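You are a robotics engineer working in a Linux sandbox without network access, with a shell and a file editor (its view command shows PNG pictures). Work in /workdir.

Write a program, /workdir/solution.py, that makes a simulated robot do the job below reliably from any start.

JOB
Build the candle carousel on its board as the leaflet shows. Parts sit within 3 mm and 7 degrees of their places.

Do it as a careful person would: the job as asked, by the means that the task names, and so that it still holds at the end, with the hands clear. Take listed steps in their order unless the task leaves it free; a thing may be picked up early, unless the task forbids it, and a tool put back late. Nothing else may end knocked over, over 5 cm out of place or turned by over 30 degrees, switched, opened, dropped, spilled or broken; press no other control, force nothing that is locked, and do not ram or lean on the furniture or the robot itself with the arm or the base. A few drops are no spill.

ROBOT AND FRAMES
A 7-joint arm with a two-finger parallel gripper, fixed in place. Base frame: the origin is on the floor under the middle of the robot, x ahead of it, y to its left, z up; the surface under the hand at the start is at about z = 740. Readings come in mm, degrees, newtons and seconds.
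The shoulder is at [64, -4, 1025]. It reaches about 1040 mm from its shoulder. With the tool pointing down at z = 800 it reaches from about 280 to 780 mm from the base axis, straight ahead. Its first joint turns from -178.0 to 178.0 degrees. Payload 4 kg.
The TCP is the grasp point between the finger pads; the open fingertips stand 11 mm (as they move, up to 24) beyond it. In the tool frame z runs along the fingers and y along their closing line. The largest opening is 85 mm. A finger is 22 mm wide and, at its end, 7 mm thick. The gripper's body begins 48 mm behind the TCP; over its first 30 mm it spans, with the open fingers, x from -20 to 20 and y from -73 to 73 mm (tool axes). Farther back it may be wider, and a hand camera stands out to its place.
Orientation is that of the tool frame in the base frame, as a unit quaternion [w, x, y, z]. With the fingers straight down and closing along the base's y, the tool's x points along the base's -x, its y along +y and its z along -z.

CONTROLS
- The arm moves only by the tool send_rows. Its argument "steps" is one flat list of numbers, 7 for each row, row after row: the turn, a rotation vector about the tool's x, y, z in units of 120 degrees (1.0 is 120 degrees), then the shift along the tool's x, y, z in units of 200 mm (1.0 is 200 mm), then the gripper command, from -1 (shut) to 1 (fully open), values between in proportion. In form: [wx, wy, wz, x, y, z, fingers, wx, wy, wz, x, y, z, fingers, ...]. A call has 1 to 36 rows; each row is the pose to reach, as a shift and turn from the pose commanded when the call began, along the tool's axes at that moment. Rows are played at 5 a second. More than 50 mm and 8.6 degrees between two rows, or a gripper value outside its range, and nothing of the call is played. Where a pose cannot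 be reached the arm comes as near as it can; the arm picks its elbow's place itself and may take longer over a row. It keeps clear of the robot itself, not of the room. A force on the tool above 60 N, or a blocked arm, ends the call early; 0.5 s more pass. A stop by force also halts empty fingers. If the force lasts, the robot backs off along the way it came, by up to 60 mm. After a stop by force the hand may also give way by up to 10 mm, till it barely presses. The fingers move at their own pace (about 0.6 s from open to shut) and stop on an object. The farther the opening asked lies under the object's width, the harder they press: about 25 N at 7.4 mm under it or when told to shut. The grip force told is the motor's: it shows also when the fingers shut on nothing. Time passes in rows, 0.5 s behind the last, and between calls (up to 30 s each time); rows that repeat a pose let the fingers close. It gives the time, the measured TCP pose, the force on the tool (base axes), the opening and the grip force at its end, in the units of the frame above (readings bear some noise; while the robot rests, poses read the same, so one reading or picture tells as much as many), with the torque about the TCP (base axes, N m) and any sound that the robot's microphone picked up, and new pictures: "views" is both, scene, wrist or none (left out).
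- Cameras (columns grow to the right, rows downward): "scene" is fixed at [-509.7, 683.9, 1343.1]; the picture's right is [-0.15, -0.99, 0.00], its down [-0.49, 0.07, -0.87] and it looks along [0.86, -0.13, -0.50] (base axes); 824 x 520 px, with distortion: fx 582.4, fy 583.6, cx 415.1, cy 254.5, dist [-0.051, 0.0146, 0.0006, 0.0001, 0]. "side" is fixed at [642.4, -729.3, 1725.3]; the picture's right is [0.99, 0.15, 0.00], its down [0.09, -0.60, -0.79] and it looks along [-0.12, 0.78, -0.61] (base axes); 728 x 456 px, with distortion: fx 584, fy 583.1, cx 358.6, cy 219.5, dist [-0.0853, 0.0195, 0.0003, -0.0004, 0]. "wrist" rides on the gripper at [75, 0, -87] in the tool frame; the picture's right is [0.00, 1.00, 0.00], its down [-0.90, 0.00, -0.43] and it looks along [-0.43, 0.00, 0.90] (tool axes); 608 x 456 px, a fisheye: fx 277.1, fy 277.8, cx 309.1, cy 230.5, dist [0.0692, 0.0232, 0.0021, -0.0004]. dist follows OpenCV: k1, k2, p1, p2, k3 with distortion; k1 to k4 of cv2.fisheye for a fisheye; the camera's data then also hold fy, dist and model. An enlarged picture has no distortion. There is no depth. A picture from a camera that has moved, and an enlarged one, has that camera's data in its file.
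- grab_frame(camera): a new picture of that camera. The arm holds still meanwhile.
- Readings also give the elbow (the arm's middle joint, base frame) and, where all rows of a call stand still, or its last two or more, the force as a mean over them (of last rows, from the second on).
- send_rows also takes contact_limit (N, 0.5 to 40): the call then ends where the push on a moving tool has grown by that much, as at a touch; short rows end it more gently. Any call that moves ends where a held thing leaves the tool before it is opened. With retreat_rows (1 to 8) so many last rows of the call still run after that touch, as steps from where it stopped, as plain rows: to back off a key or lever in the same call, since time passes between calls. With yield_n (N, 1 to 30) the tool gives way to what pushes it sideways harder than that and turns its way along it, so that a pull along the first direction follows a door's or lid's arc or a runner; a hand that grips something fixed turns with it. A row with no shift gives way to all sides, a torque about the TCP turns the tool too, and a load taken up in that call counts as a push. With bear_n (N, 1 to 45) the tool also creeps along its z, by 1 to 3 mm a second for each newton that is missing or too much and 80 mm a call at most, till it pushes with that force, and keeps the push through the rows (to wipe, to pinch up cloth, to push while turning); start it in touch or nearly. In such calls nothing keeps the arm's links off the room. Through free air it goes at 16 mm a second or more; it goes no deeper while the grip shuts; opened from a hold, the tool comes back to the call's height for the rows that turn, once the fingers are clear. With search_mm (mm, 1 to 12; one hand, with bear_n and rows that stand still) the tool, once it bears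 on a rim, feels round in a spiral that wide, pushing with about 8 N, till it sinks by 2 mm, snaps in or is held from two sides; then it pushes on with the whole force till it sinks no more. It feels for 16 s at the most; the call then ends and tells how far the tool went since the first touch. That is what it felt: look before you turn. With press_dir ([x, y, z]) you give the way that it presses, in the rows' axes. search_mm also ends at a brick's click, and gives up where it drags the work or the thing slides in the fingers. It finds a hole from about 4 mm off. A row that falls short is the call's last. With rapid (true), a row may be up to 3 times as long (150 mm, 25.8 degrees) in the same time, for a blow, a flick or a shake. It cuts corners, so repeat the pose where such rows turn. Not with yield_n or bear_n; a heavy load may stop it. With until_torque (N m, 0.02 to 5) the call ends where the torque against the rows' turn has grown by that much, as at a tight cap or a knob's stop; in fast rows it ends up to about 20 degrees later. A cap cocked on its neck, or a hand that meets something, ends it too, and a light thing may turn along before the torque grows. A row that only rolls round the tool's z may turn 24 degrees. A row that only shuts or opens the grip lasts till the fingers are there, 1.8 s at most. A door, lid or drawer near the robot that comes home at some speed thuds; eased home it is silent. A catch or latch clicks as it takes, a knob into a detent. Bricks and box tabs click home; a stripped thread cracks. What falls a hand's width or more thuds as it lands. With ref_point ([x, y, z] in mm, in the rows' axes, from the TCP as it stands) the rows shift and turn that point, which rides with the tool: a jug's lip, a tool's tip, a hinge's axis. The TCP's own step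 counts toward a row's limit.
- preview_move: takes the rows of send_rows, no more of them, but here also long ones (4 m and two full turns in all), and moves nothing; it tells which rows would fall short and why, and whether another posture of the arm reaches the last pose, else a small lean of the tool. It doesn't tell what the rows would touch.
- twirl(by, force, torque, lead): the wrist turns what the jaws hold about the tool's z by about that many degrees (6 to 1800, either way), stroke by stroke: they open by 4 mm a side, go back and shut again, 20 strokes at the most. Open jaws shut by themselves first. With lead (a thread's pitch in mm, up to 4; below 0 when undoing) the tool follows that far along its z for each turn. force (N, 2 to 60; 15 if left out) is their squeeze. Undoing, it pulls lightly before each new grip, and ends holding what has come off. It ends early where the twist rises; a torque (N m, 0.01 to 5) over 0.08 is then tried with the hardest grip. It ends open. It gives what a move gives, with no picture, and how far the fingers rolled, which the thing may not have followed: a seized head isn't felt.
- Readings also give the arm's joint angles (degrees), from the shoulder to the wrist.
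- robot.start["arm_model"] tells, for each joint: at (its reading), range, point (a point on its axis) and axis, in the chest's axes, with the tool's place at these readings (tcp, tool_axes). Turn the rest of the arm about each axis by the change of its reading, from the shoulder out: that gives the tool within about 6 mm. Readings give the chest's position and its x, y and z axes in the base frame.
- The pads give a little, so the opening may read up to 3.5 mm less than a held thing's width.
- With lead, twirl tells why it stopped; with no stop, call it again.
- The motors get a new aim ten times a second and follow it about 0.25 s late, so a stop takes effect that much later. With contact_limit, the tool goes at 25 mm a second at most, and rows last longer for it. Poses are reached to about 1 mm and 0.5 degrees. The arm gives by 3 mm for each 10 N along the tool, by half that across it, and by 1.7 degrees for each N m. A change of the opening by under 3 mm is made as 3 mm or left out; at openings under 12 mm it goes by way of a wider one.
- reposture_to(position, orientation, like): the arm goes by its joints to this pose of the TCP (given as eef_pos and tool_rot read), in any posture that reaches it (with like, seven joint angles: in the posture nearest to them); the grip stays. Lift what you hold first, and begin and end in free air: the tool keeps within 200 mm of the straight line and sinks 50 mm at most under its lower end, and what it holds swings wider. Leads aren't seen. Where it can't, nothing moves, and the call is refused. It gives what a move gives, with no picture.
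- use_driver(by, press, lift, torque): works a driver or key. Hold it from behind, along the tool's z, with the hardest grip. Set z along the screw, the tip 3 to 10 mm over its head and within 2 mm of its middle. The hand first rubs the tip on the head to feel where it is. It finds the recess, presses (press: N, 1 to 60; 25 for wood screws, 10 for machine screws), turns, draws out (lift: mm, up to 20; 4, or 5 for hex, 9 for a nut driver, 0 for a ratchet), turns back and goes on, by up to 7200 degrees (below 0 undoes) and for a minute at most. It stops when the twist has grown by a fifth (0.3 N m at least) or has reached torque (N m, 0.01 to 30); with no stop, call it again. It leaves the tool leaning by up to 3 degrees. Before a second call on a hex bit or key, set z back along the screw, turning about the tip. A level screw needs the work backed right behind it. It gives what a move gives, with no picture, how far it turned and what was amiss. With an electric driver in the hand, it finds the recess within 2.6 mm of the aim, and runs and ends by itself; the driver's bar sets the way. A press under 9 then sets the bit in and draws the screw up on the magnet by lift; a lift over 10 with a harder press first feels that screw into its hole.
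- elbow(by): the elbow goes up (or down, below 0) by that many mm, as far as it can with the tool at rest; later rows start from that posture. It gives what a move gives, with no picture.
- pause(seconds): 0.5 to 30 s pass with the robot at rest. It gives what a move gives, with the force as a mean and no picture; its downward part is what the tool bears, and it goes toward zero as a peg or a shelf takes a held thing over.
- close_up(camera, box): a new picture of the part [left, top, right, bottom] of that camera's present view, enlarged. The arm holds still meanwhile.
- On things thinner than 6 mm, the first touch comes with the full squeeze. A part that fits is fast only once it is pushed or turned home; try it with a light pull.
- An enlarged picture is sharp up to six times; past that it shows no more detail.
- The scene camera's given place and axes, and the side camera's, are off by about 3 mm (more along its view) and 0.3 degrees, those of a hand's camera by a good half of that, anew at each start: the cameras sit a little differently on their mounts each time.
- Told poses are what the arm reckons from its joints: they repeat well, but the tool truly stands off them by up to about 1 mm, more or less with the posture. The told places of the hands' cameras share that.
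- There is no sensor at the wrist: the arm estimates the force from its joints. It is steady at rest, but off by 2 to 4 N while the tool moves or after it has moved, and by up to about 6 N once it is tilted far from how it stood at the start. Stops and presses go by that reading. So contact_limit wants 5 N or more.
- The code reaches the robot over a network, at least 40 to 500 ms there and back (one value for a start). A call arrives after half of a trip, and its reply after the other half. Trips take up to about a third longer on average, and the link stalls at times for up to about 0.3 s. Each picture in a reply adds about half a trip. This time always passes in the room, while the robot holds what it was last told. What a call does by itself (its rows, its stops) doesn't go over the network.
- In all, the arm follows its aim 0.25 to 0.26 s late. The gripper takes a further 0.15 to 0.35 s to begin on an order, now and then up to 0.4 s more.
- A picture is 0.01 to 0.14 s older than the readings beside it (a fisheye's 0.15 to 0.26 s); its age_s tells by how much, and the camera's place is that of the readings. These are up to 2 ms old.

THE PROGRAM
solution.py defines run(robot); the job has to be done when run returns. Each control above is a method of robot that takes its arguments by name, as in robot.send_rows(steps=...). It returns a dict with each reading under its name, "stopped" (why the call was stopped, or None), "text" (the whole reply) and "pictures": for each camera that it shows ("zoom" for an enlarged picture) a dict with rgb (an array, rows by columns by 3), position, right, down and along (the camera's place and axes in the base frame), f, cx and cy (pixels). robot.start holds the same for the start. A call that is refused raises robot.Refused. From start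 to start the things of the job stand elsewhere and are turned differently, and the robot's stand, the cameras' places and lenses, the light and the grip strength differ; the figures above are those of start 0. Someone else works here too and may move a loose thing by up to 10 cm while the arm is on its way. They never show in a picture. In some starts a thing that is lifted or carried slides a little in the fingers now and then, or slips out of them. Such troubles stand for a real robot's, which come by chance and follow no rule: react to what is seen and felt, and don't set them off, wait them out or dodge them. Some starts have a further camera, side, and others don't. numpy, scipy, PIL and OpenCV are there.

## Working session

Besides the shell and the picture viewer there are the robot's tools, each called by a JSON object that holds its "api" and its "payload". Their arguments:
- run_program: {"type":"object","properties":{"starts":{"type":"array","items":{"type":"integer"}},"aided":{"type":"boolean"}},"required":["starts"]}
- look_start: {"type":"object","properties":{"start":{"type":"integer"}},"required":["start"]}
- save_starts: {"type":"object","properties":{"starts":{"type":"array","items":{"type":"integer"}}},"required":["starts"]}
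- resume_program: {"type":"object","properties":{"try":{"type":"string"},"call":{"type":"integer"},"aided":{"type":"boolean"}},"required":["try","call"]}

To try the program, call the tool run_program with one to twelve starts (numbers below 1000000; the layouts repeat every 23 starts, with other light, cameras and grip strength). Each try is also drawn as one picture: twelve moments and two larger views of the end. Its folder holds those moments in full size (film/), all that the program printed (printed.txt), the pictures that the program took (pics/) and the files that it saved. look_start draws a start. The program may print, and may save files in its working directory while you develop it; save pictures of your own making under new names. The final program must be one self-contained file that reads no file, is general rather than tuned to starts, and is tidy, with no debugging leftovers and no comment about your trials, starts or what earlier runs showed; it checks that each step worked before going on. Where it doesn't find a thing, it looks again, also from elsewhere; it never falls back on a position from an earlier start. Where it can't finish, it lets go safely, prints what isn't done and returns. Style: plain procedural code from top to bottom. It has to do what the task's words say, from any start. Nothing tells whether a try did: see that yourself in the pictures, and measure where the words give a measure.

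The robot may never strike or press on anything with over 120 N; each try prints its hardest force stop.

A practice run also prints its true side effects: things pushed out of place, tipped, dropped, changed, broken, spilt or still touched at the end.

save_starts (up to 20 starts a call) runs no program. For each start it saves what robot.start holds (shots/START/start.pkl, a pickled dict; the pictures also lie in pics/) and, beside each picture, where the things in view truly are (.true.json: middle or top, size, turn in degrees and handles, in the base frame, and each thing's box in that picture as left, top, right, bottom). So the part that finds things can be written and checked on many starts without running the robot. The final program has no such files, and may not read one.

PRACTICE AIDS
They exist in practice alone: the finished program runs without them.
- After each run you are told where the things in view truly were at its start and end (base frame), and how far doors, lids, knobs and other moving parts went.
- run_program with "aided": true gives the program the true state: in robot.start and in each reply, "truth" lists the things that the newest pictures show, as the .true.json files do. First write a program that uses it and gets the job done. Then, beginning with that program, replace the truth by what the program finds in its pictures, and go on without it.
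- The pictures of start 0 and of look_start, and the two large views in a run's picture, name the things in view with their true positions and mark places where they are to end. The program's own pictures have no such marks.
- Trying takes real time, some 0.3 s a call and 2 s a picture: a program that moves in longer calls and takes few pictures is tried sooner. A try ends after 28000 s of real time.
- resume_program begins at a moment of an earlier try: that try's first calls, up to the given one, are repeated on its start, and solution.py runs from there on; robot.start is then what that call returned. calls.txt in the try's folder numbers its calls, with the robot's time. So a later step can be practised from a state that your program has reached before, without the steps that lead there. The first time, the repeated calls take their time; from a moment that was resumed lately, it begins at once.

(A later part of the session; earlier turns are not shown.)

{"api": "run_program", "payload": {"starts": [134,135,136,137,138,139,140,141,142,143,144,145]}}

```text
start 134: the program ran to its end; ended at 1463 s after 590 calls; force stops 0; side effects: none; picture: runs/020_start134/film.png
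truly, at the start (base frame, mm): carousel tealight middle [127.0, 475.0, 755.0], turned -108.0 degrees; carousel tealight middle [175.0, 516.0, 761.0], turned -31.0 degrees; carousel tealight middle [221.0, 458.0, 761.0], turned 164.0 degrees; carousel tealight middle [277.0, 392.0, 761.0], turned 66.0 degrees; carousel post middle [657.0, 361.0, 832.0], turned -45.0 degrees; carousel post middle [703.0, 315.0, 832.0], turned -45.0 degrees; carousel turntable middle [590.0, 164.0, 776.0], turned 64.0 degrees; little tree middle [816.0, 310.0, 777.0], turned -6.0 degrees; little tree middle [740.0, 192.0, 789.0], turned 85.0 degrees; little tree middle [784.0, 318.0, 757.0], turned 139.0 degrees; carousel beam middle [533.0, 216.0, 757.0], turned 45.0 degrees; carousel spindle middle [614.0, 302.0, 767.0], turned -9.0 degrees; carousel hub middle [293.0, 520.0, 778.0], turned -45.0 degrees; carousel vane middle [263.0, 709.0, 768.0], turned 45.0 degrees; carousel vane middle [332.0, 647.0, 763.0], turned 169.0 degrees; carousel vane middle [168.0, 588.0, 763.0], turned -128.0 degrees
truly, at the end (base frame, mm): carousel tealight middle [455.0, 329.0, 773.0], turned -127.0 degrees; carousel tealight middle [386.0, 400.0, 773.0], turned -106.0 degrees; carousel tealight middle [456.0, 470.0, 773.0], turned -171.0 degrees; carousel tealight middle [527.0, 400.0, 773.0], turned 0.0 degrees; carousel post middle [503.0, 353.0, 828.0], turned 169.0 degrees; carousel post middle [409.0, 447.0, 828.0], turned 175.0 degrees; carousel turntable middle [456.0, 400.0, 782.0], turned 77.0 degrees; little tree middle [447.0, 430.0, 813.0], turned -111.0 degrees; little tree middle [486.0, 393.0, 813.0], turned 92.0 degrees; little tree middle [435.0, 377.0, 813.0], turned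 138.0 degrees; carousel beam middle [456.0, 400.0, 890.0], turned 135.0 degrees; carousel spindle middle [457.0, 400.0, 875.0], turned 138.0 degrees; carousel hub middle [457.0, 401.0, 962.0], turned -45.0 degrees; carousel vane middle [439.0, 334.0, 952.0], turned -105.0 degrees; carousel vane middle [390.0, 383.0, 952.0], turned -165.0 degrees; carousel vane middle [475.0, 467.0, 951.0], turned 75.0 degrees
The carousel is built.

start 135: the program ran to its end; ended at 1165 s after 524 calls; force stops 0; side effects: none; picture: runs/020_start135/film.png
truly, at the start (base frame, mm): carousel tealight middle [135.0, 583.0, 761.0], turned 159.0 degrees; carousel tealight middle [19.0, 514.0, 755.0], turned -43.0 degrees; carousel tealight middle [240.0, 443.0, 761.0], turned -145.0 degrees; carousel tealight middle [121.0, 432.0, 761.0], turned -65.0 degrees; carousel post middle [587.0, 361.0, 832.0], turned -45.0 degrees; carousel post middle [633.0, 315.0, 832.0], turned -45.0 degrees; carousel turntable middle [532.0, 180.0, 776.0], turned 55.0 degrees; little tree middle [688.0, 68.0, 751.0], turned 68.0 degrees; little tree middle [607.0, 400.0, 789.0], turned 94.0 degrees; little tree middle [540.0, 45.0, 789.0], turned -80.0 degrees; carousel beam middle [463.0, 216.0, 757.0], turned 45.0 degrees; carousel spindle middle [698.0, 310.0, 764.0], turned -131.0 degrees; carousel hub middle [223.0, 520.0, 778.0], turned -45.0 degrees; carousel vane middle [193.0, 709.0, 768.0], turned 45.0 degrees; carousel vane middle [225.0, 677.0, 768.0], turned 45.0 degrees; carousel vane middle [258.0, 644.0, 768.0], turned 45.0 degrees
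truly, at the end (base frame, mm): carousel tealight middle [315.0, 399.0, 773.0], turned 159.0 degrees; carousel tealight middle [385.0, 328.0, 773.0], turned -42.0 degrees; carousel tealight middle [456.0, 399.0, 773.0], turned -123.0 degrees; carousel tealight middle [386.0, 471.0, 773.0], turned -51.0 degrees; carousel post middle [432.0, 353.0, 828.0], turned -34.0 degrees; carousel post middle [339.0, 447.0, 828.0], turned -8.0 degrees; carousel turntable middle [385.0, 400.0, 782.0], turned 74.0 degrees; little tree middle [415.0, 391.0, 813.0], turned 147.0 degrees; little tree middle [378.0, 430.0, 813.0], turned 48.0 degrees; little tree middle [363.0, 379.0, 813.0], turned -25.0 degrees; carousel beam middle [386.0, 400.0, 890.0], turned 135.0 degrees; carousel spindle middle [386.0, 400.0, 875.0], turned -129.0 degrees; carousel hub middle [386.0, 400.0, 962.0], turned -46.0 degrees; carousel vane middle [367.0, 334.0, 952.0], turned -106.0 degrees; carousel vane middle [406.0, 466.0, 951.0], turned 74.0 degrees; carousel vane middle [319.0, 384.0, 952.0], turned -166.0 degrees
At 628 s: the spindle is not where it was seen.
The carousel is built.

start 136: the program ran to its end; ended at 1246 s after 571 calls; force stops 0; side effects: none; picture: runs/020_start136/film.png
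truly, at the start (base frame, mm): carousel tealight middle [450.0, 349.0, 761.0], turned -168.0 degrees; carousel tealight middle [572.0, 284.0, 761.0], turned -21.0 degrees; carousel tealight middle [450.0, 75.0, 761.0], turned -24.0 degrees; carousel tealight middle [430.0, 146.0, 757.0], turned 134.0 degrees; carousel post middle [720.0, -160.0, 832.0], turned -90.0 degrees; carousel post middle [720.0, -225.0, 832.0], turned -90.0 degrees; carousel turntable middle [555.0, -353.0, 775.0], turned -131.0 degrees; little tree middle [679.0, -309.0, 789.0], turned 155.0 degrees; little tree middle [832.0, -218.0, 752.0], turned 94.0 degrees; little tree middle [554.0, -150.0, 789.0], turned 111.0 degrees; carousel beam middle [453.0, -196.0, 757.0], turned -90.0 degrees; carousel spindle middle [741.0, -313.0, 759.0], turned 132.0 degrees; carousel hub middle [549.0, 175.0, 778.0], turned 23.0 degrees; carousel vane middle [688.0, 365.0, 768.0], turned 0.0 degrees; carousel vane middle [688.0, 319.0, 768.0], turned 0.0 degrees; carousel vane middle [688.0, 273.0, 768.0], turned 0.0 degrees
truly, at the end (base frame, mm): carousel tealight middle [556.0, -40.0, 773.0], turned 105.0 degrees; carousel tealight middle [556.0, 60.0, 773.0], turned -5.0 degrees; carousel tealight middle [656.0, -41.0, 773.0], turned -33.0 degrees; carousel tealight middle [655.0, 60.0, 773.0], turned 108.0 degrees; carousel post middle [605.0, -56.0, 828.0], turned -74.0 degrees; carousel post middle [605.0, 76.0, 828.0], turned 72.0 degrees; carousel turntable middle [605.0, 10.0, 782.0], turned -92.0 degrees; little tree middle [575.0, 11.0, 813.0], turned 177.0 degrees; little tree middle [620.0, -18.0, 813.0], turned 147.0 degrees; little tree middle [622.0, 36.0, 813.0], turned 172.0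 degrees; carousel beam middle [605.0, 10.0, 891.0], turned 90.0 degrees; carousel spindle middle [605.0, 10.0, 875.0], turned 50.0 degrees; carousel hub middle [604.0, 11.0, 962.0], turned -30.0 degrees; carousel vane middle [544.0, -24.0, 951.0], turned -150.0 degrees; carousel vane middle [664.0, 45.0, 952.0], turned 30.0 degrees; carousel vane middle [545.0, 45.0, 951.0], turned 150.0 degrees
At 195 s: the tealight has slipped out of the fingers.
The carousel is built.

start 137: the program ran to its end; ended at 1124 s after 548 calls; force stops 0; side effects: none; picture: runs/020_start137/film.png
truly, at the start (base frame, mm): carousel tealight middle [17.0, 581.0, 761.0], turned 66.0 degrees; carousel tealight middle [84.0, 633.0, 761.0], turned 19.0 degrees; carousel tealight middle [103.0, 492.0, 761.0], turned -127.0 degrees; carousel tealight middle [143.0, 437.0, 761.0], turned -156.0 degrees; carousel post middle [551.0, 396.0, 832.0], turned -45.0 degrees; carousel post middle [597.0, 350.0, 832.0], turned -45.0 degrees; carousel turntable middle [517.0, 277.0, 775.0], turned 138.0 degrees; little tree middle [658.0, 115.0, 751.0], turned -132.0 degrees; little tree middle [637.0, 203.0, 789.0], turned -81.0 degrees; little tree middle [472.0, 92.0, 789.0], turned 161.0 degrees; carousel beam middle [350.0, 186.0, 753.0], turned 140.0 degrees; carousel spindle middle [393.0, 249.0, 768.0], turned 132.0 degrees; carousel hub middle [248.0, 322.0, 778.0], turned -128.0 degrees; carousel vane middle [157.0, 745.0, 768.0], turned 45.0 degrees; carousel vane middle [190.0, 712.0, 768.0], turned 45.0 degrees; carousel vane middle [42.0, 521.0, 752.0], turned -143.0 degrees
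truly, at the end (base frame, mm): carousel tealight middle [349.0, 364.0, 773.0], turned 54.0 degrees; carousel tealight middle [278.0, 436.0, 773.0], turned -71.0 degrees; carousel tealight middle [349.0, 506.0, 773.0], turned -123.0 degrees; carousel tealight middle [420.0, 436.0, 773.0], turned -143.0 degrees; carousel post middle [396.0, 389.0, 828.0], turned -43.0 degrees; carousel post middle [303.0, 482.0, 828.0], turned 2.0 degrees; carousel turntable middle [349.0, 435.0, 782.0], turned -165.0 degrees; little tree middle [379.0, 427.0, 813.0], turned -18.0 degrees; little tree middle [327.0, 414.0, 813.0], turned -45.0 degrees; little tree middle [341.0, 465.0, 813.0], turned -140.0 degrees; carousel beam middle [349.0, 436.0, 890.0], turned -45.0 degrees; carousel spindle middle [349.0, 436.0, 875.0], turned 174.0 degrees; carousel hub middle [349.0, 437.0, 962.0], turned -105.0 degrees; carousel vane middle [331.0, 370.0, 952.0], turned -105.0 degrees; carousel vane middle [283.0, 419.0, 952.0], turned -165.0 degrees; carousel vane middle [367.0, 503.0, 951.0], turned 75.0 degrees
The carousel is built.

start 138: the program ran to its end; ended at 1630 s after 693 calls; force stops 0; side effects: none; picture: runs/020_start138/film.png
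truly, at the start (base frame, mm): carousel tealight middle [20.0, 592.0, 755.0], turned 35.0 degrees; carousel tealight middle [119.0, 520.0, 761.0], turned -148.0 degrees; carousel tealight middle [178.0, 492.0, 761.0], turned 131.0 degrees; carousel tealight middle [240.0, 417.0, 761.0], turned -67.0 degrees; carousel post middle [622.0, 396.0, 832.0], turned -45.0 degrees; carousel post middle [668.0, 350.0, 832.0], turned -45.0 degrees; carousel turntable middle [556.0, 130.0, 776.0], turned -70.0 degrees; little tree middle [749.0, 109.0, 751.0], turned 78.0 degrees; little tree middle [692.0, 484.0, 752.0], turned 138.0 degrees; little tree middle [675.0, 265.0, 770.0], turned -5.0 degrees; carousel beam middle [498.0, 251.0, 757.0], turned 45.0 degrees; carousel spindle middle [761.0, 321.0, 757.0], turned -158.0 degrees; carousel hub middle [295.0, 526.0, 778.0], turned 110.0 degrees; carousel vane middle [229.0, 740.0, 754.0], turned -18.0 degrees; carousel vane middle [168.0, 624.0, 763.0], turned 152.0 degrees; carousel vane middle [293.0, 680.0, 768.0], turned 45.0 degrees
truly, at the end (base frame, mm): carousel tealight middle [421.0, 364.0, 773.0], turned 11.0 degrees; carousel tealight middle [350.0, 436.0, 773.0], turned 135.0 degrees; carousel tealight middle [421.0, 506.0, 773.0], turned 56.0 degrees; carousel tealight middle [493.0, 436.0, 773.0], turned -38.0 degrees; carousel post middle [468.0, 389.0, 828.0], turned 29.0 degrees; carousel post middle [375.0, 482.0, 828.0], turned 58.0 degrees; carousel turntable middle [421.0, 435.0, 782.0], turned -44.0 degrees; little tree middle [400.0, 413.0, 813.0], turned 14.0 degrees; little tree middle [452.0, 428.0, 813.0], turned -127.0 degrees; little tree middle [413.0, 465.0, 813.0], turned 138.0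 degrees; carousel beam middle [422.0, 436.0, 890.0], turned 135.0 degrees; carousel spindle middle [422.0, 436.0, 875.0], turned 46.0 degrees; carousel hub middle [423.0, 437.0, 962.0], turned 75.0 degrees; carousel vane middle [404.0, 371.0, 953.0], turned -105.0 degrees; carousel vane middle [441.0, 503.0, 951.0], turned 75.0 degrees; carousel vane middle [356.0, 420.0, 952.0], turned -165.0 degrees
At 1055 s: no room to lay the vane down.
At 1214 s: the vane has slipped out of the fingers.
The carousel is built.

start 139: the program ran to its end; ended at 1021 s after 524 calls; force stops 0; side effects: none; picture: runs/020_start139/film.png
truly, at the start (base frame, mm): carousel tealight middle [75.0, 448.0, 761.0], turned 62.0 degrees; carousel tealight middle [153.0, 505.0, 761.0], turned 92.0 degrees; carousel tealight middle [177.0, 291.0, 757.0], turned 8.0 degrees; carousel tealight middle [281.0, 238.0, 761.0], turned 120.0 degrees; carousel post middle [587.0, 290.0, 832.0], turned -45.0 degrees; carousel post middle [633.0, 244.0, 832.0], turned -45.0 degrees; carousel turntable middle [473.0, 32.0, 775.0], turned -118.0 degrees; little tree middle [686.0, 370.0, 752.0], turned 125.0 degrees; little tree middle [640.0, 147.0, 789.0], turned 55.0 degrees; little tree middle [625.0, 88.0, 789.0], turned -149.0 degrees; carousel beam middle [463.0, 145.0, 757.0], turned 45.0 degrees; carousel spindle middle [745.0, 325.0, 752.0], turned 129.0 degrees; carousel hub middle [252.0, 419.0, 778.0], turned -35.0 degrees; carousel vane middle [193.0, 639.0, 768.0], turned 45.0 degrees; carousel vane middle [225.0, 606.0, 768.0], turned 45.0 degrees; carousel vane middle [258.0, 573.0, 768.0], turned 45.0 degrees
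truly, at the end (base frame, mm): carousel tealight middle [386.0, 258.0, 773.0], turned 56.0 degrees; carousel tealight middle [315.0, 330.0, 773.0], turned 12.0 degrees; carousel tealight middle [386.0, 400.0, 773.0], turned 88.0 degrees; carousel tealight middle [457.0, 330.0, 773.0], turned 70.0 degrees; carousel post middle [432.0, 282.0, 828.0], turned -22.0 degrees; carousel post middle [339.0, 376.0, 828.0], turned -9.0 degrees; carousel turntable middle [386.0, 329.0, 782.0], turned -44.0 degrees; little tree middle [416.0, 321.0, 813.0], turned -121.0 degrees; little tree middle [378.0, 359.0, 813.0], turned 129.0 degrees; little tree middle [365.0, 307.0, 813.0], turned -111.0 degrees; carousel beam middle [386.0, 329.0, 890.0], turned 135.0 degrees; carousel spindle middle [387.0, 329.0, 875.0], turned 141.0 degrees; carousel hub middle [387.0, 329.0, 962.0], turned -47.0 degrees; carousel vane middle [367.0, 263.0, 952.0], turned -107.0 degrees; carousel vane middle [407.0, 395.0, 952.0], turned 73.0 degrees; carousel vane middle [320.0, 313.0, 952.0], turned -167.0 degrees
At 591 s: the spindle is not where it was seen.
The carousel is built.

start 140: the program ran to its end; ended at 1310 s after 641 calls; force stops 0; side effects: none; picture: runs/020_start140/film.png
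truly, at the start (base frame, mm): carousel tealight middle [280.0, 483.0, 756.0], turned 61.0 degrees; carousel tealight middle [635.0, 423.0, 755.0], turned 9.0 degrees; carousel tealight middle [309.0, 274.0, 761.0], turned 105.0 degrees; carousel tealight middle [307.0, 154.0, 761.0], turned -88.0 degrees; carousel post middle [570.0, -60.0, 832.0], turned -90.0 degrees; carousel post middle [570.0, -125.0, 832.0], turned -90.0 degrees; carousel turntable middle [431.0, -248.0, 776.0], turned -89.0 degrees; little tree middle [649.0, -210.0, 777.0], turned 118.0 degrees; little tree middle [338.0, -331.0, 751.0], turned -156.0 degrees; little tree middle [308.0, -197.0, 789.0], turned 86.0 degrees; carousel beam middle [343.0, -78.0, 757.0], turned -170.0 degrees; carousel spindle middle [522.0, -234.0, 769.0], turned 62.0 degrees; carousel hub middle [406.0, 266.0, 778.0], turned -153.0 degrees; carousel vane middle [538.0, 465.0, 768.0], turned 0.0 degrees; carousel vane middle [538.0, 419.0, 768.0], turned 0.0 degrees; carousel vane middle [433.0, 467.0, 755.0], turned 80.0 degrees
truly, at the end (base frame, mm): carousel tealight middle [405.0, 61.0, 773.0], turned -47.0 degrees; carousel tealight middle [405.0, 161.0, 773.0], turned -126.0 degrees; carousel tealight middle [505.0, 160.0, 773.0], turned 103.0 degrees; carousel tealight middle [505.0, 61.0, 773.0], turned -103.0 degrees; carousel post middle [455.0, 44.0, 828.0], turned -77.0 degrees; carousel post middle [455.0, 176.0, 828.0], turned -45.0 degrees; carousel turntable middle [455.0, 110.0, 782.0], turned 29.0 degrees; little tree middle [424.0, 110.0, 813.0], turned -57.0 degrees; little tree middle [470.0, 83.0, 813.0], turned -90.0 degrees; little tree middle [471.0, 137.0, 813.0], turned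 162.0 degrees; carousel beam middle [456.0, 111.0, 890.0], turned 90.0 degrees; carousel spindle middle [456.0, 111.0, 875.0], turned 72.0 degrees; carousel hub middle [457.0, 111.0, 962.0], turned -150.0 degrees; carousel vane middle [397.0, 77.0, 952.0], turned -150.0 degrees; carousel vane middle [397.0, 146.0, 952.0], turned 150.0 degrees; carousel vane middle [516.0, 145.0, 951.0], turned 30.0 degrees
At 398 s: the tree has slipped out of the fingers.
At 627 s: the beam has slipped out of the fingers.
The carousel is built.

start 141: the program ran to its end; ended at 1173 s after 583 calls; force stops 0; side effects: none; picture: runs/020_start141/film.png
truly, at the start (base frame, mm): carousel tealight middle [357.0, 313.0, 761.0], turned 90.0 degrees; carousel tealight middle [279.0, 317.0, 756.0], turned -36.0 degrees; carousel tealight middle [280.0, 126.0, 757.0], turned 145.0 degrees; carousel tealight middle [279.0, -13.0, 756.0], turned -80.0 degrees; carousel post middle [570.0, -210.0, 832.0], turned -94.0 degrees; carousel post middle [570.0, -275.0, 832.0], turned -90.0 degrees; carousel turntable middle [367.0, -401.0, 776.0], turned 165.0 degrees; little tree middle [522.0, -407.0, 789.0], turned -99.0 degrees; little tree middle [535.0, -303.0, 773.0], turned 68.0 degrees; little tree middle [509.0, -281.0, 769.0], turned -28.0 degrees; carousel beam middle [363.0, -243.0, 757.0], turned 24.0 degrees; carousel spindle middle [585.0, -237.0, 784.0], turned -79.0 degrees; carousel hub middle [425.0, 160.0, 778.0], turned -90.0 degrees; carousel vane middle [538.0, 315.0, 768.0], turned 0.0 degrees; carousel vane middle [538.0, 269.0, 768.0], turned 0.0 degrees; carousel vane middle [430.0, 267.0, 763.0], turned 93.0 degrees
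truly, at the end (base frame, mm): carousel tealight middle [405.0, 10.0, 773.0], turned -4.0 degrees; carousel tealight middle [404.0, -90.0, 773.0], turned -109.0 degrees; carousel tealight middle [504.0, 10.0, 773.0], turned 88.0 degrees; carousel tealight middle [505.0, -91.0, 773.0], turned -84.0 degrees; carousel post middle [455.0, -106.0, 828.0], turned -81.0 degrees; carousel post middle [455.0, 26.0, 828.0], turned -70.0 degrees; carousel turntable middle [455.0, -40.0, 782.0], turned -87.0 degrees; little tree middle [472.0, -66.0, 813.0], turned -90.0 degrees; little tree middle [469.0, -13.0, 813.0], turned -44.0 degrees; little tree middle [424.0, -42.0, 813.0], turned 166.0 degrees; carousel beam middle [455.0, -40.0, 890.0], turned -90.0 degrees; carousel spindle middle [454.0, -40.0, 875.0], turned 19.0 degrees; carousel hub middle [454.0, -41.0, 962.0], turned -90.0 degrees; carousel vane middle [394.0, -75.0, 951.0], turned -150.0 degrees; carousel vane middle [514.0, -6.0, 952.0], turned 30.0 degrees; carousel vane middle [394.0, -6.0, 952.0], turned 150.0 degrees
At 924 s: no room to lay the vane down.
The carousel is built.

start 142: the program ran to its end; ended at 1035 s after 533 calls; force stops 0; side effects: none; picture: runs/020_start142/film.png
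truly, at the start (base frame, mm): carousel tealight middle [136.0, 476.0, 758.0], turned -94.0 degrees; carousel tealight middle [91.0, 537.0, 761.0], turned -47.0 degrees; carousel tealight middle [268.0, 341.0, 757.0], turned -53.0 degrees; carousel tealight middle [338.0, 331.0, 761.0], turned -35.0 degrees; carousel post middle [658.0, 361.0, 832.0], turned -45.0 degrees; carousel post middle [704.0, 315.0, 832.0], turned -45.0 degrees; carousel turntable middle [612.0, 78.0, 776.0], turned 88.0 degrees; little tree middle [775.0, 64.0, 752.0], turned -142.0 degrees; little tree middle [530.0, 139.0, 789.0], turned -44.0 degrees; little tree middle [637.0, 209.0, 789.0], turned 133.0 degrees; carousel beam middle [485.0, 202.0, 757.0], turned -160.0 degrees; carousel spindle middle [809.0, 269.0, 757.0], turned -168.0 degrees; carousel hub middle [330.0, 483.0, 778.0], turned 77.0 degrees; carousel vane middle [216.0, 569.0, 763.0], turned -107.0 degrees; carousel vane middle [296.0, 677.0, 768.0], turned 45.0 degrees; carousel vane middle [329.0, 644.0, 768.0], turned 45.0 degrees
truly, at the end (base frame, mm): carousel tealight middle [385.0, 399.0, 773.0], turned -101.0 degrees; carousel tealight middle [455.0, 330.0, 773.0], turned -125.0 degrees; carousel tealight middle [456.0, 470.0, 773.0], turned 35.0 degrees; carousel tealight middle [527.0, 401.0, 773.0], turned -79.0 degrees; carousel post middle [503.0, 353.0, 828.0], turned 116.0 degrees; carousel post middle [409.0, 447.0, 828.0], turned 66.0 degrees; carousel turntable middle [456.0, 400.0, 782.0], turned 73.0 degrees; little tree middle [485.0, 391.0, 813.0], turned 20.0 degrees; little tree middle [433.0, 379.0, 813.0], turned -17.0 degrees; little tree middle [449.0, 430.0, 813.0], turned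 -166.0 degrees; carousel beam middle [456.0, 400.0, 890.0], turned -45.0 degrees; carousel spindle middle [456.0, 400.0, 875.0], turned 108.0 degrees; carousel hub middle [457.0, 400.0, 962.0], turned 75.0 degrees; carousel vane middle [439.0, 334.0, 952.0], turned -105.0 degrees; carousel vane middle [475.0, 467.0, 951.0], turned 75.0 degrees; carousel vane middle [391.0, 383.0, 952.0], turned -165.0 degrees
The carousel is built.

start 143: the program ran to its end; ended at 1104 s after 489 calls; force stops 0; side effects: none; picture: runs/020_start143/film.png
truly, at the start (base frame, mm): carousel tealight middle [385.0, 264.0, 761.0], turned -62.0 degrees; carousel tealight middle [277.0, 326.0, 755.0], turned -117.0 degrees; carousel tealight middle [319.0, -15.0, 761.0], turned -33.0 degrees; carousel tealight middle [352.0, 169.0, 761.0], turned -145.0 degrees; carousel post middle [570.0, -210.0, 832.0], turned -90.0 degrees; carousel post middle [570.0, -275.0, 832.0], turned -90.0 degrees; carousel turntable middle [354.0, -309.0, 776.0], turned 138.0 degrees; little tree middle [515.0, -367.0, 789.0], turned 155.0 degrees; little tree middle [613.0, -207.0, 789.0], turned 16.0 degrees; little tree middle [434.0, -312.0, 768.0], turned 111.0 degrees; carousel beam middle [380.0, -225.0, 757.0], turned 0.0 degrees; carousel spindle middle [461.0, -411.0, 764.0], turned 94.0 degrees; carousel hub middle [429.0, 187.0, 778.0], turned -169.0 degrees; carousel vane middle [538.0, 315.0, 768.0], turned 0.0 degrees; carousel vane middle [538.0, 269.0, 768.0], turned 0.0 degrees; carousel vane middle [538.0, 223.0, 768.0], turned 0.0 degrees
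truly, at the end (base frame, mm): carousel tealight middle [406.0, 10.0, 773.0], turned -145.0 degrees; carousel tealight middle [405.0, -90.0, 773.0], turned -134.0 degrees; carousel tealight middle [505.0, -89.0, 773.0], turned -10.0 degrees; carousel tealight middle [505.0, 10.0, 773.0], turned -126.0 degrees; carousel post middle [455.0, -106.0, 828.0], turned -89.0 degrees; carousel post middle [455.0, 26.0, 828.0], turned -60.0 degrees; carousel turntable middle [455.0, -40.0, 782.0], turned 151.0 degrees; little tree middle [424.0, -40.0, 813.0], turned -167.0 degrees; little tree middle [471.0, -13.0, 813.0], turned 61.0 degrees; little tree middle [471.0, -66.0, 813.0], turned -128.0 degrees; carousel beam middle [456.0, -40.0, 890.0], turned -90.0 degrees; carousel spindle middle [456.0, -40.0, 875.0], turned 178.0 degrees; carousel hub middle [456.0, -40.0, 962.0], turned 150.0 degrees; carousel vane middle [396.0, -74.0, 952.0], turned -150.0 degrees; carousel vane middle [516.0, -5.0, 951.0], turned 30.0 degrees; carousel vane middle [396.0, -5.0, 952.0], turned 150.0 degrees
The carousel is built.

start 144: the program ran to its end; ended at 28 s after 12 calls; force stops 0; side effects: none; picture: runs/020_start144/film.png
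truly, at the start (base frame, mm): carousel tealight middle [57.0, 571.0, 761.0], turned 4.0 degrees; carousel tealight middle [-28.0, 490.0, 755.0], turned -172.0 degrees; carousel tealight middle [159.0, 335.0, 761.0], turned 64.0 degrees; carousel tealight middle [235.0, 276.0, 761.0], turned 43.0 degrees; carousel post middle [551.0, 325.0, 832.0], turned -45.0 degrees; carousel post middle [597.0, 280.0, 832.0], turned -45.0 degrees; carousel turntable middle [462.0, 31.0, 775.0], turned -102.0 degrees; little tree middle [575.0, 388.0, 777.0], turned -72.0 degrees; little tree middle [630.0, 0.0, 751.0], turned -131.0 degrees; little tree middle [657.0, 152.0, 789.0], turned 15.0 degrees; carousel beam middle [428.0, 180.0, 757.0], turned 45.0 degrees; carousel spindle middle [499.0, 286.0, 769.0], turned -171.0 degrees; carousel hub middle [197.0, 477.0, 778.0], turned 67.0 degrees; carousel vane middle [157.0, 674.0, 768.0], turned 45.0 degrees; carousel vane middle [190.0, 641.0, 768.0], turned 45.0 degrees; carousel vane middle [86.0, 485.0, 763.0], turned -127.0 degrees
truly, at the end (base frame, mm): carousel tealight middle [57.0, 571.0, 761.0], turned 4.0 degrees; carousel tealight middle [-28.0, 490.0, 755.0], turned -172.0 degrees; carousel tealight middle [159.0, 335.0, 761.0], turned 64.0 degrees; carousel tealight middle [235.0, 276.0, 761.0], turned 43.0 degrees; carousel post middle [551.0, 325.0, 832.0], turned -45.0 degrees; carousel post middle [597.0, 280.0, 832.0], turned -45.0 degrees; carousel turntable middle [462.0, 31.0, 775.0], turned -102.0 degrees; little tree middle [575.0, 388.0, 777.0], turned -72.0 degrees; little tree middle [630.0, 0.0, 751.0], turned -131.0 degrees; little tree middle [657.0, 152.0, 789.0], turned 15.0 degrees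; carousel beam middle [428.0, 180.0, 757.0], turned 45.0 degrees; carousel spindle middle [499.0, 286.0, 769.0], turned -171.0 degrees; carousel hub middle [197.0, 477.0, 778.0], turned 67.0 degrees; carousel vane middle [157.0, 674.0, 768.0], turned 45.0 degrees; carousel vane middle [190.0, 641.0, 768.0], turned 45.0 degrees; carousel vane middle [86.0, 485.0, 763.0], turned -127.0 degrees
Stopped: the base was not found.
Not done: tealight, tealight, tealight, tealight, turntable, tree, tree, tree, post, post, beam, spindle, hub, vane, vane, vane, vane, vane, vane

start 145: the program ran to its end; ended at 1848 s after 981 calls; force stops 0; side effects: none; picture: runs/020_start145/film.png
truly, at the start (base frame, mm): carousel tealight middle [147.0, 522.0, 761.0], turned -146.0 degrees; carousel tealight middle [217.0, 477.0, 761.0], turned 172.0 degrees; carousel tealight middle [341.0, 401.0, 761.0], turned 48.0 degrees; carousel tealight middle [268.0, 267.0, 756.0], turned -137.0 degrees; carousel post middle [657.0, 290.0, 832.0], turned -45.0 degrees; carousel post middle [703.0, 244.0, 832.0], turned -45.0 degrees; carousel turntable middle [642.0, 17.0, 776.0], turned 105.0 degrees; little tree middle [844.0, 273.0, 752.0], turned -61.0 degrees; little tree middle [800.0, 169.0, 789.0], turned 55.0 degrees; little tree middle [542.0, 207.0, 789.0], turned 47.0 degrees; carousel beam middle [534.0, 145.0, 757.0], turned 45.0 degrees; carousel spindle middle [589.0, 267.0, 769.0], turned -169.0 degrees; carousel hub middle [250.0, 392.0, 778.0], turned 146.0 degrees; carousel vane middle [263.0, 639.0, 768.0], turned 45.0 degrees; carousel vane middle [296.0, 606.0, 768.0], turned 45.0 degrees; carousel vane middle [328.0, 574.0, 768.0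], turned 45.0 degrees
truly, at the end (base frame, mm): carousel tealight middle [245.0, 285.0, 755.0], turned -25.0 degrees; carousel tealight middle [202.0, 471.0, 761.0], turned 167.0 degrees; carousel tealight middle [107.0, 454.0, 761.0], turned 57.0 degrees; carousel tealight middle [287.0, 470.0, 761.0], turned 133.0 degrees; carousel post middle [658.0, 290.0, 832.0], turned -45.0 degrees; carousel post middle [704.0, 244.0, 832.0], turned -45.0 degrees; carousel turntable middle [643.0, 17.0, 776.0], turned 105.0 degrees; little tree middle [844.0, 273.0, 752.0], turned -61.0 degrees; little tree middle [800.0, 169.0, 789.0], turned 55.0 degrees; little tree middle [542.0, 208.0, 789.0], turned 47.0 degrees; carousel beam middle [534.0, 145.0, 757.0], turned 45.0 degrees; carousel spindle middle [587.0, 267.0, 769.0], turned -168.0 degrees; carousel hub middle [250.0, 392.0, 778.0], turned 146.0 degrees; carousel vane middle [264.0, 639.0, 768.0], turned 45.0 degrees; carousel vane middle [296.0, 606.0, 768.0], turned 45.0 degrees; carousel vane middle [329.0, 574.0, 768.0], turned 45.0 degrees
At 221 s: no room to set the tealight in as it is held.
At 285 s: no room to set the tealight in as it is held.
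At 346 s: the tealight does not sit right.
At 399 s: no room to set the tealight in as it is held.
At 456 s: the tealight sits badly in the fingers.
At 548 s: no room to set the tealight in as it is held.
At 621 s: no room to set the tealight in as it is held.
At 690 s: the tealight does not sit right.
At 863 s: no room to set the tealight in as it is held.
At 926 s: no room to set the tealight in as it is held.
At 1017 s: no room to set the tealight in as it is held.
At 1139 s: no room to set the tealight in as it is held.
At 1193 s: the tealight sits badly in the fingers.
At 1311 s: the tealight does not go into its seat.
At 1364 s: the tealight sits badly in the fingers.
At 1424 s: the tealight does not sit right.
At 1478 s: no room to set the tealight in as it is held.
At 1539 s: the tealight sits badly in the fingers.
At 1595 s: the tealight sits badly in the fingers.
At 1674 s: no room to set the tealight in as it is held.
At 1740 s: no room to set the tealight in as it is held.
At 1827 s: no room to set the tealight in as it is held.
Not done: tealight, tealight, tealight, tealight, turntable, tree, tree, tree, post, post, beam, spindle, hub, vane, vane, vane, vane, vane, vane
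```

```bash
cd /workdir; cat runs/020_start144/calls.txt | cut -c1-200; ls runs/020_start144/pics runs/020_start144; ls runs/020_start145/pics | wc -l
```

```text
1 4.2 s elbow
2 5.2 s send_rows
3 10.2 s send_rows
4 10.3 s grab_frame
5 14.8 s send_rows
6 14.9 s grab_frame
7 18.0 s send_rows
8 18.1 s grab_frame
9 22.2 s send_rows
10 22.3 s grab_frame
11 27.4 s send_rows
12 27.5 s grab_frame
runs/020_start144:
calls.txt
film
film.png
pics
printed.txt
solution.py

runs/020_start144/pics:
000_scene.json
000_scene.png
000_side.json
000_side.png
000_wrist.json
000_wrist.png
006_wrist.json
006_wrist.png
008_wrist.json
008_wrist.png
011_wrist.json
011_wrist.png
013_wrist.json
013_wrist.png
016_wrist.json
016_wrist.png
684
```

View /workdir/runs/020_start144/film.png

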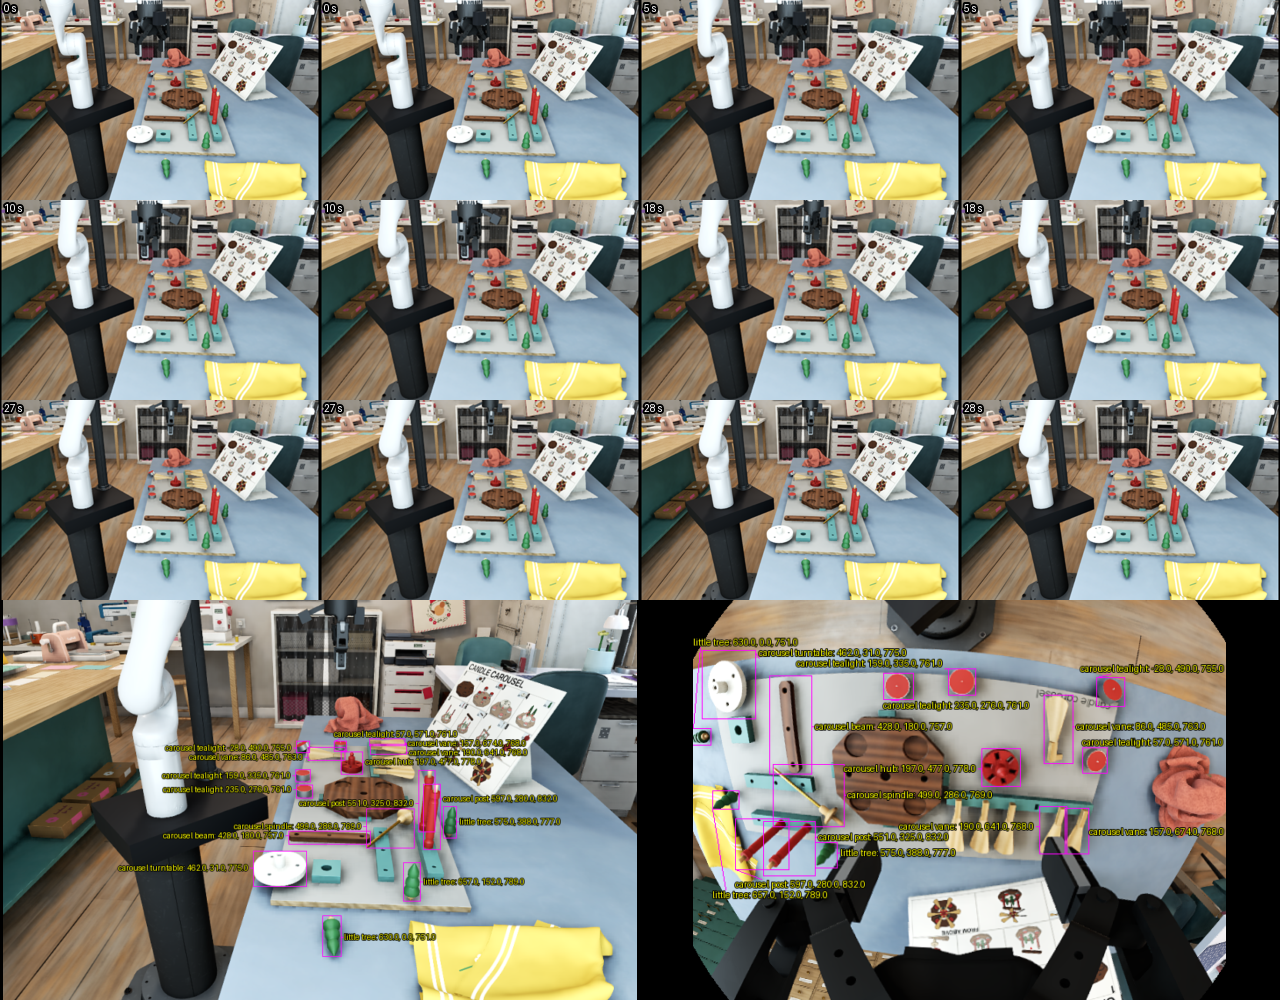

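View /workdir/runs/020_start145/film.png

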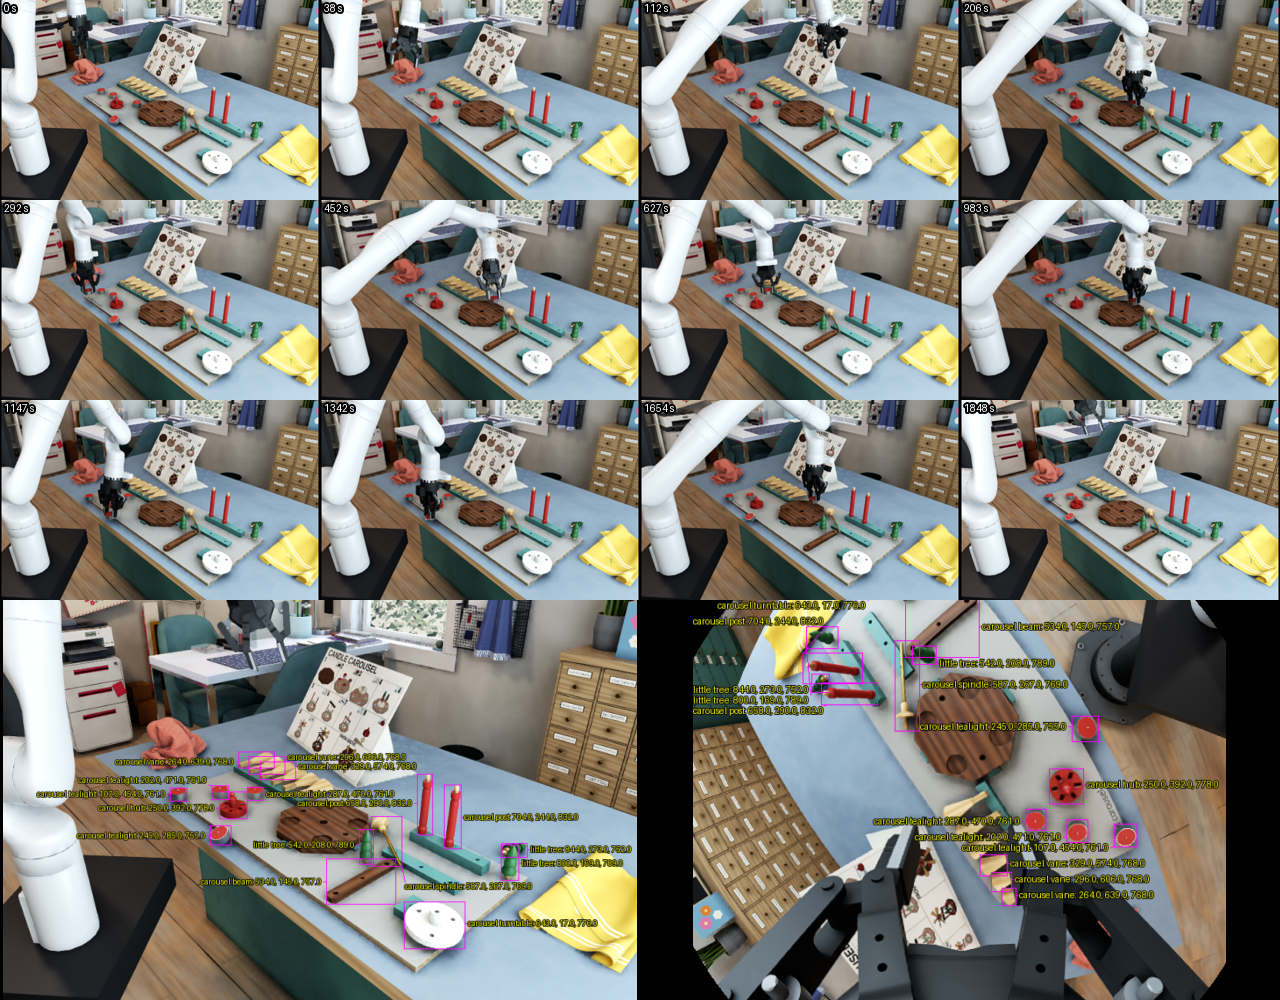

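```bash
cd /workdir && sed -n 1,250p src/d_vision.py
```

```text
# ---------------------------------------------------------------- pictures

def make_view(picture, tool, opening):
    R = Rotation.from_matrix(np.array([picture["right"], picture["down"], picture["along"]]).T).as_matrix()
    rgb = np.ascontiguousarray(picture["rgb"])
    view = dict(told=pose(R, picture["position"]), tool=tool, opening=opening, levels=[rgb], maps={},
                f=np.array([picture["f"], picture.get("fy") or picture["f"]], float),
                centre=np.array([picture["cx"], picture["cy"]], float), size=np.array(rgb.shape[1::-1]),
                bend=picture["dist"] if picture.get("model") == "fisheye" else None)
    for _ in range(3):
        view["levels"].append(cv2.pyrDown(view["levels"][-1]))
    return view


def camera(view):
    return view["told"] @ S["mount"]


def project(view, points):
    Y = apply(inverse(camera(view)), points)
    if view["bend"] is None:
        return Y[..., :2] / np.maximum(Y[..., 2:], 1.0) * view["f"] + view["centre"]
    r = np.hypot(Y[..., 0], Y[..., 1]) + 1e-9
    a = np.minimum(np.arctan2(r, Y[..., 2]), 1.5)
    k1, k2, k3, k4 = view["bend"]
    b = a * a
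    return Y[..., :2] * (a * (1 + b * (k1 + b * (k2 + b * (k3 + b * k4)))) / r)[..., None] * view["f"] + view["centre"]


def sight_lines(view, pixels):
    p = (np.asarray(pixels, float) - view["centre"]) / view["f"]
    if view["bend"] is None:
        return unit(np.c_[p, np.ones(len(p))]) @ camera(view)[:3, :3].T
    grid = np.linspace(0, 1.5, 300)
    r = np.linalg.norm(p, axis=1)
    a = np.interp(r, grid * np.polyval([*view["bend"][::-1], 1], grid * grid), grid)
    return np.c_[unit(p) * np.sin(a)[:, None], np.cos(a)] @ camera(view)[:3, :3].T


def on_level(view, pixels, z):
    eye, rays = camera(view)[:3, 3], sight_lines(view, pixels)
    return eye + rays * ((z - eye[2]) / np.minimum(rays[:, 2], -0.05))[:, None]


def in_frame(view, pixels, margin=4):
    inside = ((pixels > margin) & (pixels < view["size"] - 1 - margin)).all(-1)
    if view["bend"] is not None:
        inside &= np.linalg.norm(pixels - view["centre"], axis=-1) < 315
    return inside


def behind_hand(view, points):
    if view["tool"] is None:
        return np.zeros(len(points), bool)
    boxes = hand_boxes(view["opening"])[:6] + [-1, 1, -1, 1, -1, 1]
    boxes = np.vstack([boxes, boxes * [1, 1, -1, -1, 1, 1]])
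    back = inverse(view["tool"])
    eye = apply(back, camera(view)[:3, 3])
    rays = (apply(back, points) - eye)[:, None] + 1e-9
    a, b = (boxes[:, ::2] - eye) / rays, (boxes[:, 1::2] - eye) / rays
    enter, leave = np.minimum(a, b).max(2), np.maximum(a, b).min(2)
    return ((enter < leave) & (enter > 0) & (enter < 1)).any(1)


def behind_things(view, points, things):
    hidden = np.zeros(len(points), bool)
    for thing in things:
        shape, back = thing["kind"]["shape"], inverse(thing["T"])
        eye = apply(back, camera(view)[:3, 3])
        rays = apply(back, points) - eye
        near = np.linalg.norm(np.cross(unit(rays), shape["middle"] - eye), axis=1) < shape["radius"]
        for solid in shape["solids"] if near.any() else []:
            hidden[near] |= ray_entry(solid, eye, rays[near]) < 1 - 2.0 / np.linalg.norm(rays[near], axis=1)
    return hidden


def in_sight(view, points, things=()):
    return in_frame(view, project(view, points)) & ~behind_hand(view, points) & ~behind_things(view, points, things)


def likeness(rgb, paint):
    """From 0 to 1, how well colours (rows x columns x 3) pass for a paint, or for one paint a row."""
    hsv = cv2.cvtColor(rgb.astype(np.float32) / S["grey"], cv2.COLOR_RGB2HSV)
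    hue, saturation, value = wrap(hsv[..., 0] - 120) + 120, hsv[..., 1], hsv[..., 2]
    paint = np.reshape(paint, (-1, 1))
    low, high, fade, drift, least, chroma = np.moveaxis(PAINTS[paint], -1, 0)
    hue = hue - drift * (saturation - 0.6)
    like = (np.clip(np.minimum(hue - low, high - hue) / fade + 1, 0, 1)
            * np.clip((saturation / least - 0.6) / 0.4, 0, 1) * np.clip((saturation * value / chroma - 0.6) / 0.4, 0, 1))
    like = np.where(paint == METAL, np.clip((0.35 - saturation) / 0.15, 0, 1), like)
    return np.where(paint == WHITE, np.clip((value * (1 - 1.5 * saturation) - 0.75) / 0.65, 0, 1), like)


def darkness(rgb):
    """1 where colours are too dark to tell their paint, 0 where they are not."""
    return np.clip((34 - rgb.max(-1)) / 14, 0, 1)


def paint_map(view, paint):
    if paint not in view["maps"]:
        like = likeness(cv2.GaussianBlur(view["levels"][0], (0, 0), 0.7), paint)
        view["maps"][paint] = cv2.GaussianBlur((255 * like).astype(np.uint8), (0, 0), 1.0)
    return view["maps"][paint]


def read_map(view, paint, pixels):
    p = np.clip(np.rint(pixels).astype(int), 0, view["size"] - 1)
    return paint_map(view, paint)[p[..., 1], p[..., 0]] / np.float32(255)


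# ---------------------------------------------------------------- fitting a shape to pictures

def seen_outline(kind, T, view, things, most):
    rows = outline_points(kind["shape"], apply(inverse(T), camera(view)[:3, 3]), most)
    return rows[in_sight(view, apply(T, rows[:, :3]), things)] if len(rows) else rows


def find_edges(view, T, rows, reach):
    """Looks for the edge that belongs to each outline point, up to reach (mm) either side of it.
    Gives the points, their outward directions, the edges' offsets in mm, a trust and mm per pixel."""
    X, N = apply(T, rows[:, :3]), rows[:, 3:6] @ T[:3, :3].T
    u = project(view, X)
    n = project(view, X + 0.02 * N) - u
    size = 0.02 / np.linalg.norm(n, axis=1)
    n = unit(n)
    span = max(reach / np.median(size), 2.5)
    level = int(np.clip(np.log2(span / 5), 0, 3))
    count = int(min(np.ceil(2 * span / 2 ** level), 40))
    t = 0.5 * np.arange(-count - 6, count + 7)
    rgb = np.zeros((len(u), len(t), 3), np.float32)
    for aside in (-1.2, 0, 1.2):
        P = ((u / 2 ** level + aside * n[:, ::-1] * [1, -1])[:, None] + n[:, None] * t[:, None]).astype(np.float32)
        rgb += cv2.remap(view["levels"][level], P[..., 0], P[..., 1], cv2.INTER_LINEAR, borderMode=cv2.BORDER_REPLICATE)
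    rgb /= 3
    paint, inner = rows[:, 6].astype(int)[:, None], rows[:, 7:8]
    step = (rgb[:, 8:-4] - rgb[:, 4:-8]) / np.sqrt(rgb[:, 6:-6].mean(2, keepdims=True) + 40)
    rise = step.mean(2)
    strength = np.sqrt(rise ** 2 + 3 * step.var(2))
    like = ndimage.uniform_filter1d(likeness(rgb, paint), 3, axis=1)
    inside, outside = np.maximum(like, 0.7 * darkness(rgb))[:, 1:-11], like[:, 11:-1]
    fitting = np.maximum(0.1 + 0.9 * inside, 0.25 * (paint == BROWN)) * (1 - 0.75 * outside * (1 - inner))
    fitting = np.where(paint == WHITE, np.where(inside > outside + 0.03, 1.0, 0.35), fitting)
    fitting = np.where(paint == METAL, 0.15, fitting)
    fitting = np.where(paint == HOLE, np.where(rise > 0, 0.8, 0.1), fitting)
    peak = (strength >= np.roll(strength, 1, 1)) & (strength >= np.roll(strength, -1, 1))
    peak[:, [0, -1]] = False
    t = t[6:-6]
    worth = peak * fitting * strength / (strength + 1.0)
    k = (worth * np.exp(-0.7 * (t / t[-1]) ** 2)).argmax(1).clip(1, len(t) - 2)
    i = np.arange(len(u))
    a, b, c = strength[i, k - 1], strength[i, k], strength[i, k + 1]
    offset = (t[k] + 0.5 * np.clip(0.5 * (a - c) / (a - 2 * b + c - 1e-9), -1, 1)) * 2 ** level * size
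    return X, N, offset, worth[i, k] * in_frame(view, u), size


def solve_step(J, offsets, trust, scale, stiffness, pull):
    """Robust least squares: J x = offsets, with x drawn toward pull."""
    x = np.zeros(J.shape[1])
    for soft in (2.0, 1.4, 1.0, 1.0, 1.0):
        weight = trust / (1 + ((offsets - J @ x) / (soft * scale)) ** 2) ** 2
        x = np.linalg.solve(J.T @ (J * weight[:, None]) + np.diag(stiffness), J.T @ (weight * offsets) + stiffness * pull)
    return x


def nudged(T, pivot, x):
    return shift(*(pivot + x[:3])) @ pose(spin(np.radians(x[3:6]))) @ shift(*-pivot) @ T


def fit(kind, T, views, things=(), reach=5.0, give=(6, 6, 6, 10, 10, 10), play=0.4, most=160, about=None):
    """Moves a pose until the part's outline lies on the edges in the views. give: how far the
    pose is free to move (mm, and degrees about the part's middle or the given point); play: how far
    each view's own place may be off. Gives the pose and the share of the outline that was found."""
    first, middle = T, kind["shape"]["middle"] if about is None else apply(inverse(T), about)
    stiffness = 1 / np.r_[give, np.full(3 * len(views), play), 0.1] ** 2
    drift, share = np.zeros((len(views), 3)), 0.0
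    finest = min(np.linalg.norm(camera(v)[:3, 3] - apply(T, middle)) / v["f"][0] for v in views)
    last = min(reach, max(3 * finest, 0.6))
    for turn_number, r in enumerate(np.geomspace(reach, last, 6).tolist() + [last]):
        if turn_number % 2 == 0:
            outlines = [seen_outline(kind, T, v, things, most) for v in views]
        if sum(map(len, outlines)) < 12:
            return T, 0.0
        pivot, terms = apply(T, middle), []
        for k, (view, rows) in enumerate(zip(views, outlines)):
            if len(rows):
                X, N, offset, trust, size = find_edges(view, moved(T, drift[k]), rows, r)
                J = np.zeros((len(X), len(stiffness)))
                J[:, :3], J[:, 3:6], J[:, 6 + 3 * k:9 + 3 * k] = N, np.radians(np.cross(X - pivot, N)), N
                J[:, -1] = rows[:, 6] != HOLE
                terms.append((J, offset, trust, size, rows[:, 6], rows[:, 7], np.full(len(X), 400 / len(X))))
        J, offset, trust, size, paint, inner, cap = map(np.concatenate, zip(*terms))
        scale = np.maximum(0.35 * r, np.hypot(size, 0.15))
        pull = np.r_[apply(first, middle) - pivot, np.degrees(rotvec(first[:3, :3] @ T[:3, :3].T)), -drift.ravel(), 0]
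        x = solve_step(J, offset, trust * (1 - 0.5 * inner) * np.minimum(scale ** -2, cap), scale, stiffness, pull)
        T, drift = nudged(T, pivot, x), drift + x[6:-1].reshape(-1, 3)
        found = (np.abs(offset - J @ x) < np.hypot(1.2 * size, 0.25)) * np.clip(trust / 0.3, 0, 1)
        counts = np.where(paint == METAL, 0.1, 1 - inner)
        share = found @ counts / (counts.sum() + 4)
    return T, share


def filled(kind, T, views, things=(), unseen=1.0):
    """The share of the part's own paint that shows where it should; unseen where the views don't tell.
    What is too dark or too bright to show its paint counts for little."""
    skin = kind["shape"]["skin"]
    skin = skin[skin[:, 6] == kind["paint"]]
    skin = skin[::len(skin) // 150 + 1]
    X, total, area = apply(T, skin[:, :3]), 3.0 * unseen, 3.0
    for view in views:
        facing = np.einsum("ij,ij->i", skin[:, 3:6] @ T[:3, :3].T, unit(camera(view)[:3, 3] - X))
        facing = facing * (facing > 0.3) * in_sight(view, X, things)
        pixels = np.clip(project(view, X).round().astype(int), 0, view["size"] - 1)
        rgb = view["levels"][0][pixels[None, :, 1], pixels[None, :, 0]].astype(np.float32)
        glare = np.clip((rgb.min(-1) - 185) / 30, 0, 1) * (rgb.max(-1) > 250) * (kind["paint"] == WOOD)
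        facing = facing * (1 - 0.85 * np.maximum(darkness(rgb), glare)[0])
        if kind["paint"] == WHITE and view["bend"] is None:
            rgb = rgb * np.clip(255 / np.percentile(view["levels"][3].min(2) + 1.0, 97), 1, 1.6)
        total += facing @ np.minimum(1.4 * likeness(rgb, kind["paint"])[0], 1)
        area += facing.sum()
    return total / area


def turned_to_marks(kind, T, views, things=()):
    """The turn about its own axis at which a part's holes lie on the darkest spots."""
    edges = kind["shape"]["edges"]
    rims = edges[(edges[:, 12] == HOLE) & (edges[:, 6:9] @ T[2, :3] > 0.5)]
    if not len(rims):
        return T
    inside, outside = rims[:, :3] - 1.5 * rims[:, 9:12], rims[:, :3] + 2.5 * rims[:, 9:12]
    angles = np.arange(-180 / kind["count"], 180 / kind["count"], 3 if kind["round"] else 45)
    turns, scores = [T @ turn("z", a) for a in angles], -np.abs(angles) / 100
    for view in views:
        light = np.log(view["levels"][0].max(2) + 20.0)
        points = np.array([[apply(A, ring) for ring in (inside, outside)] for A in turns])
        seen = in_sight(view, points.reshape(-1, 3), things).reshape(len(turns), 2, -1).all(1)
        p = np.clip(project(view, points).round().astype(int), 0, view["size"] - 1)
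        values = light[p[..., 1], p[..., 0]]
        scores += (np.clip(values[:, 1] - values[:, 0], -0.6, 0.6) * seen).sum(1)
    return turns[scores.argmax()]


# ---------------------------------------------------------------- searching pictures for parts

def template(kind, eye):
    """Outline points in the part's own paint and their outward directions, roughly as seen from eye."""
    key = tuple(np.rint(unit(eye - kind["shape"]["middle"]) * 4).astype(int))
    if key not in kind["outlines"]:
        rows = outline_points(kind["shape"], kind["shape"]["middle"] + 280 * unit(np.add(key, 0.01)), 120)
```

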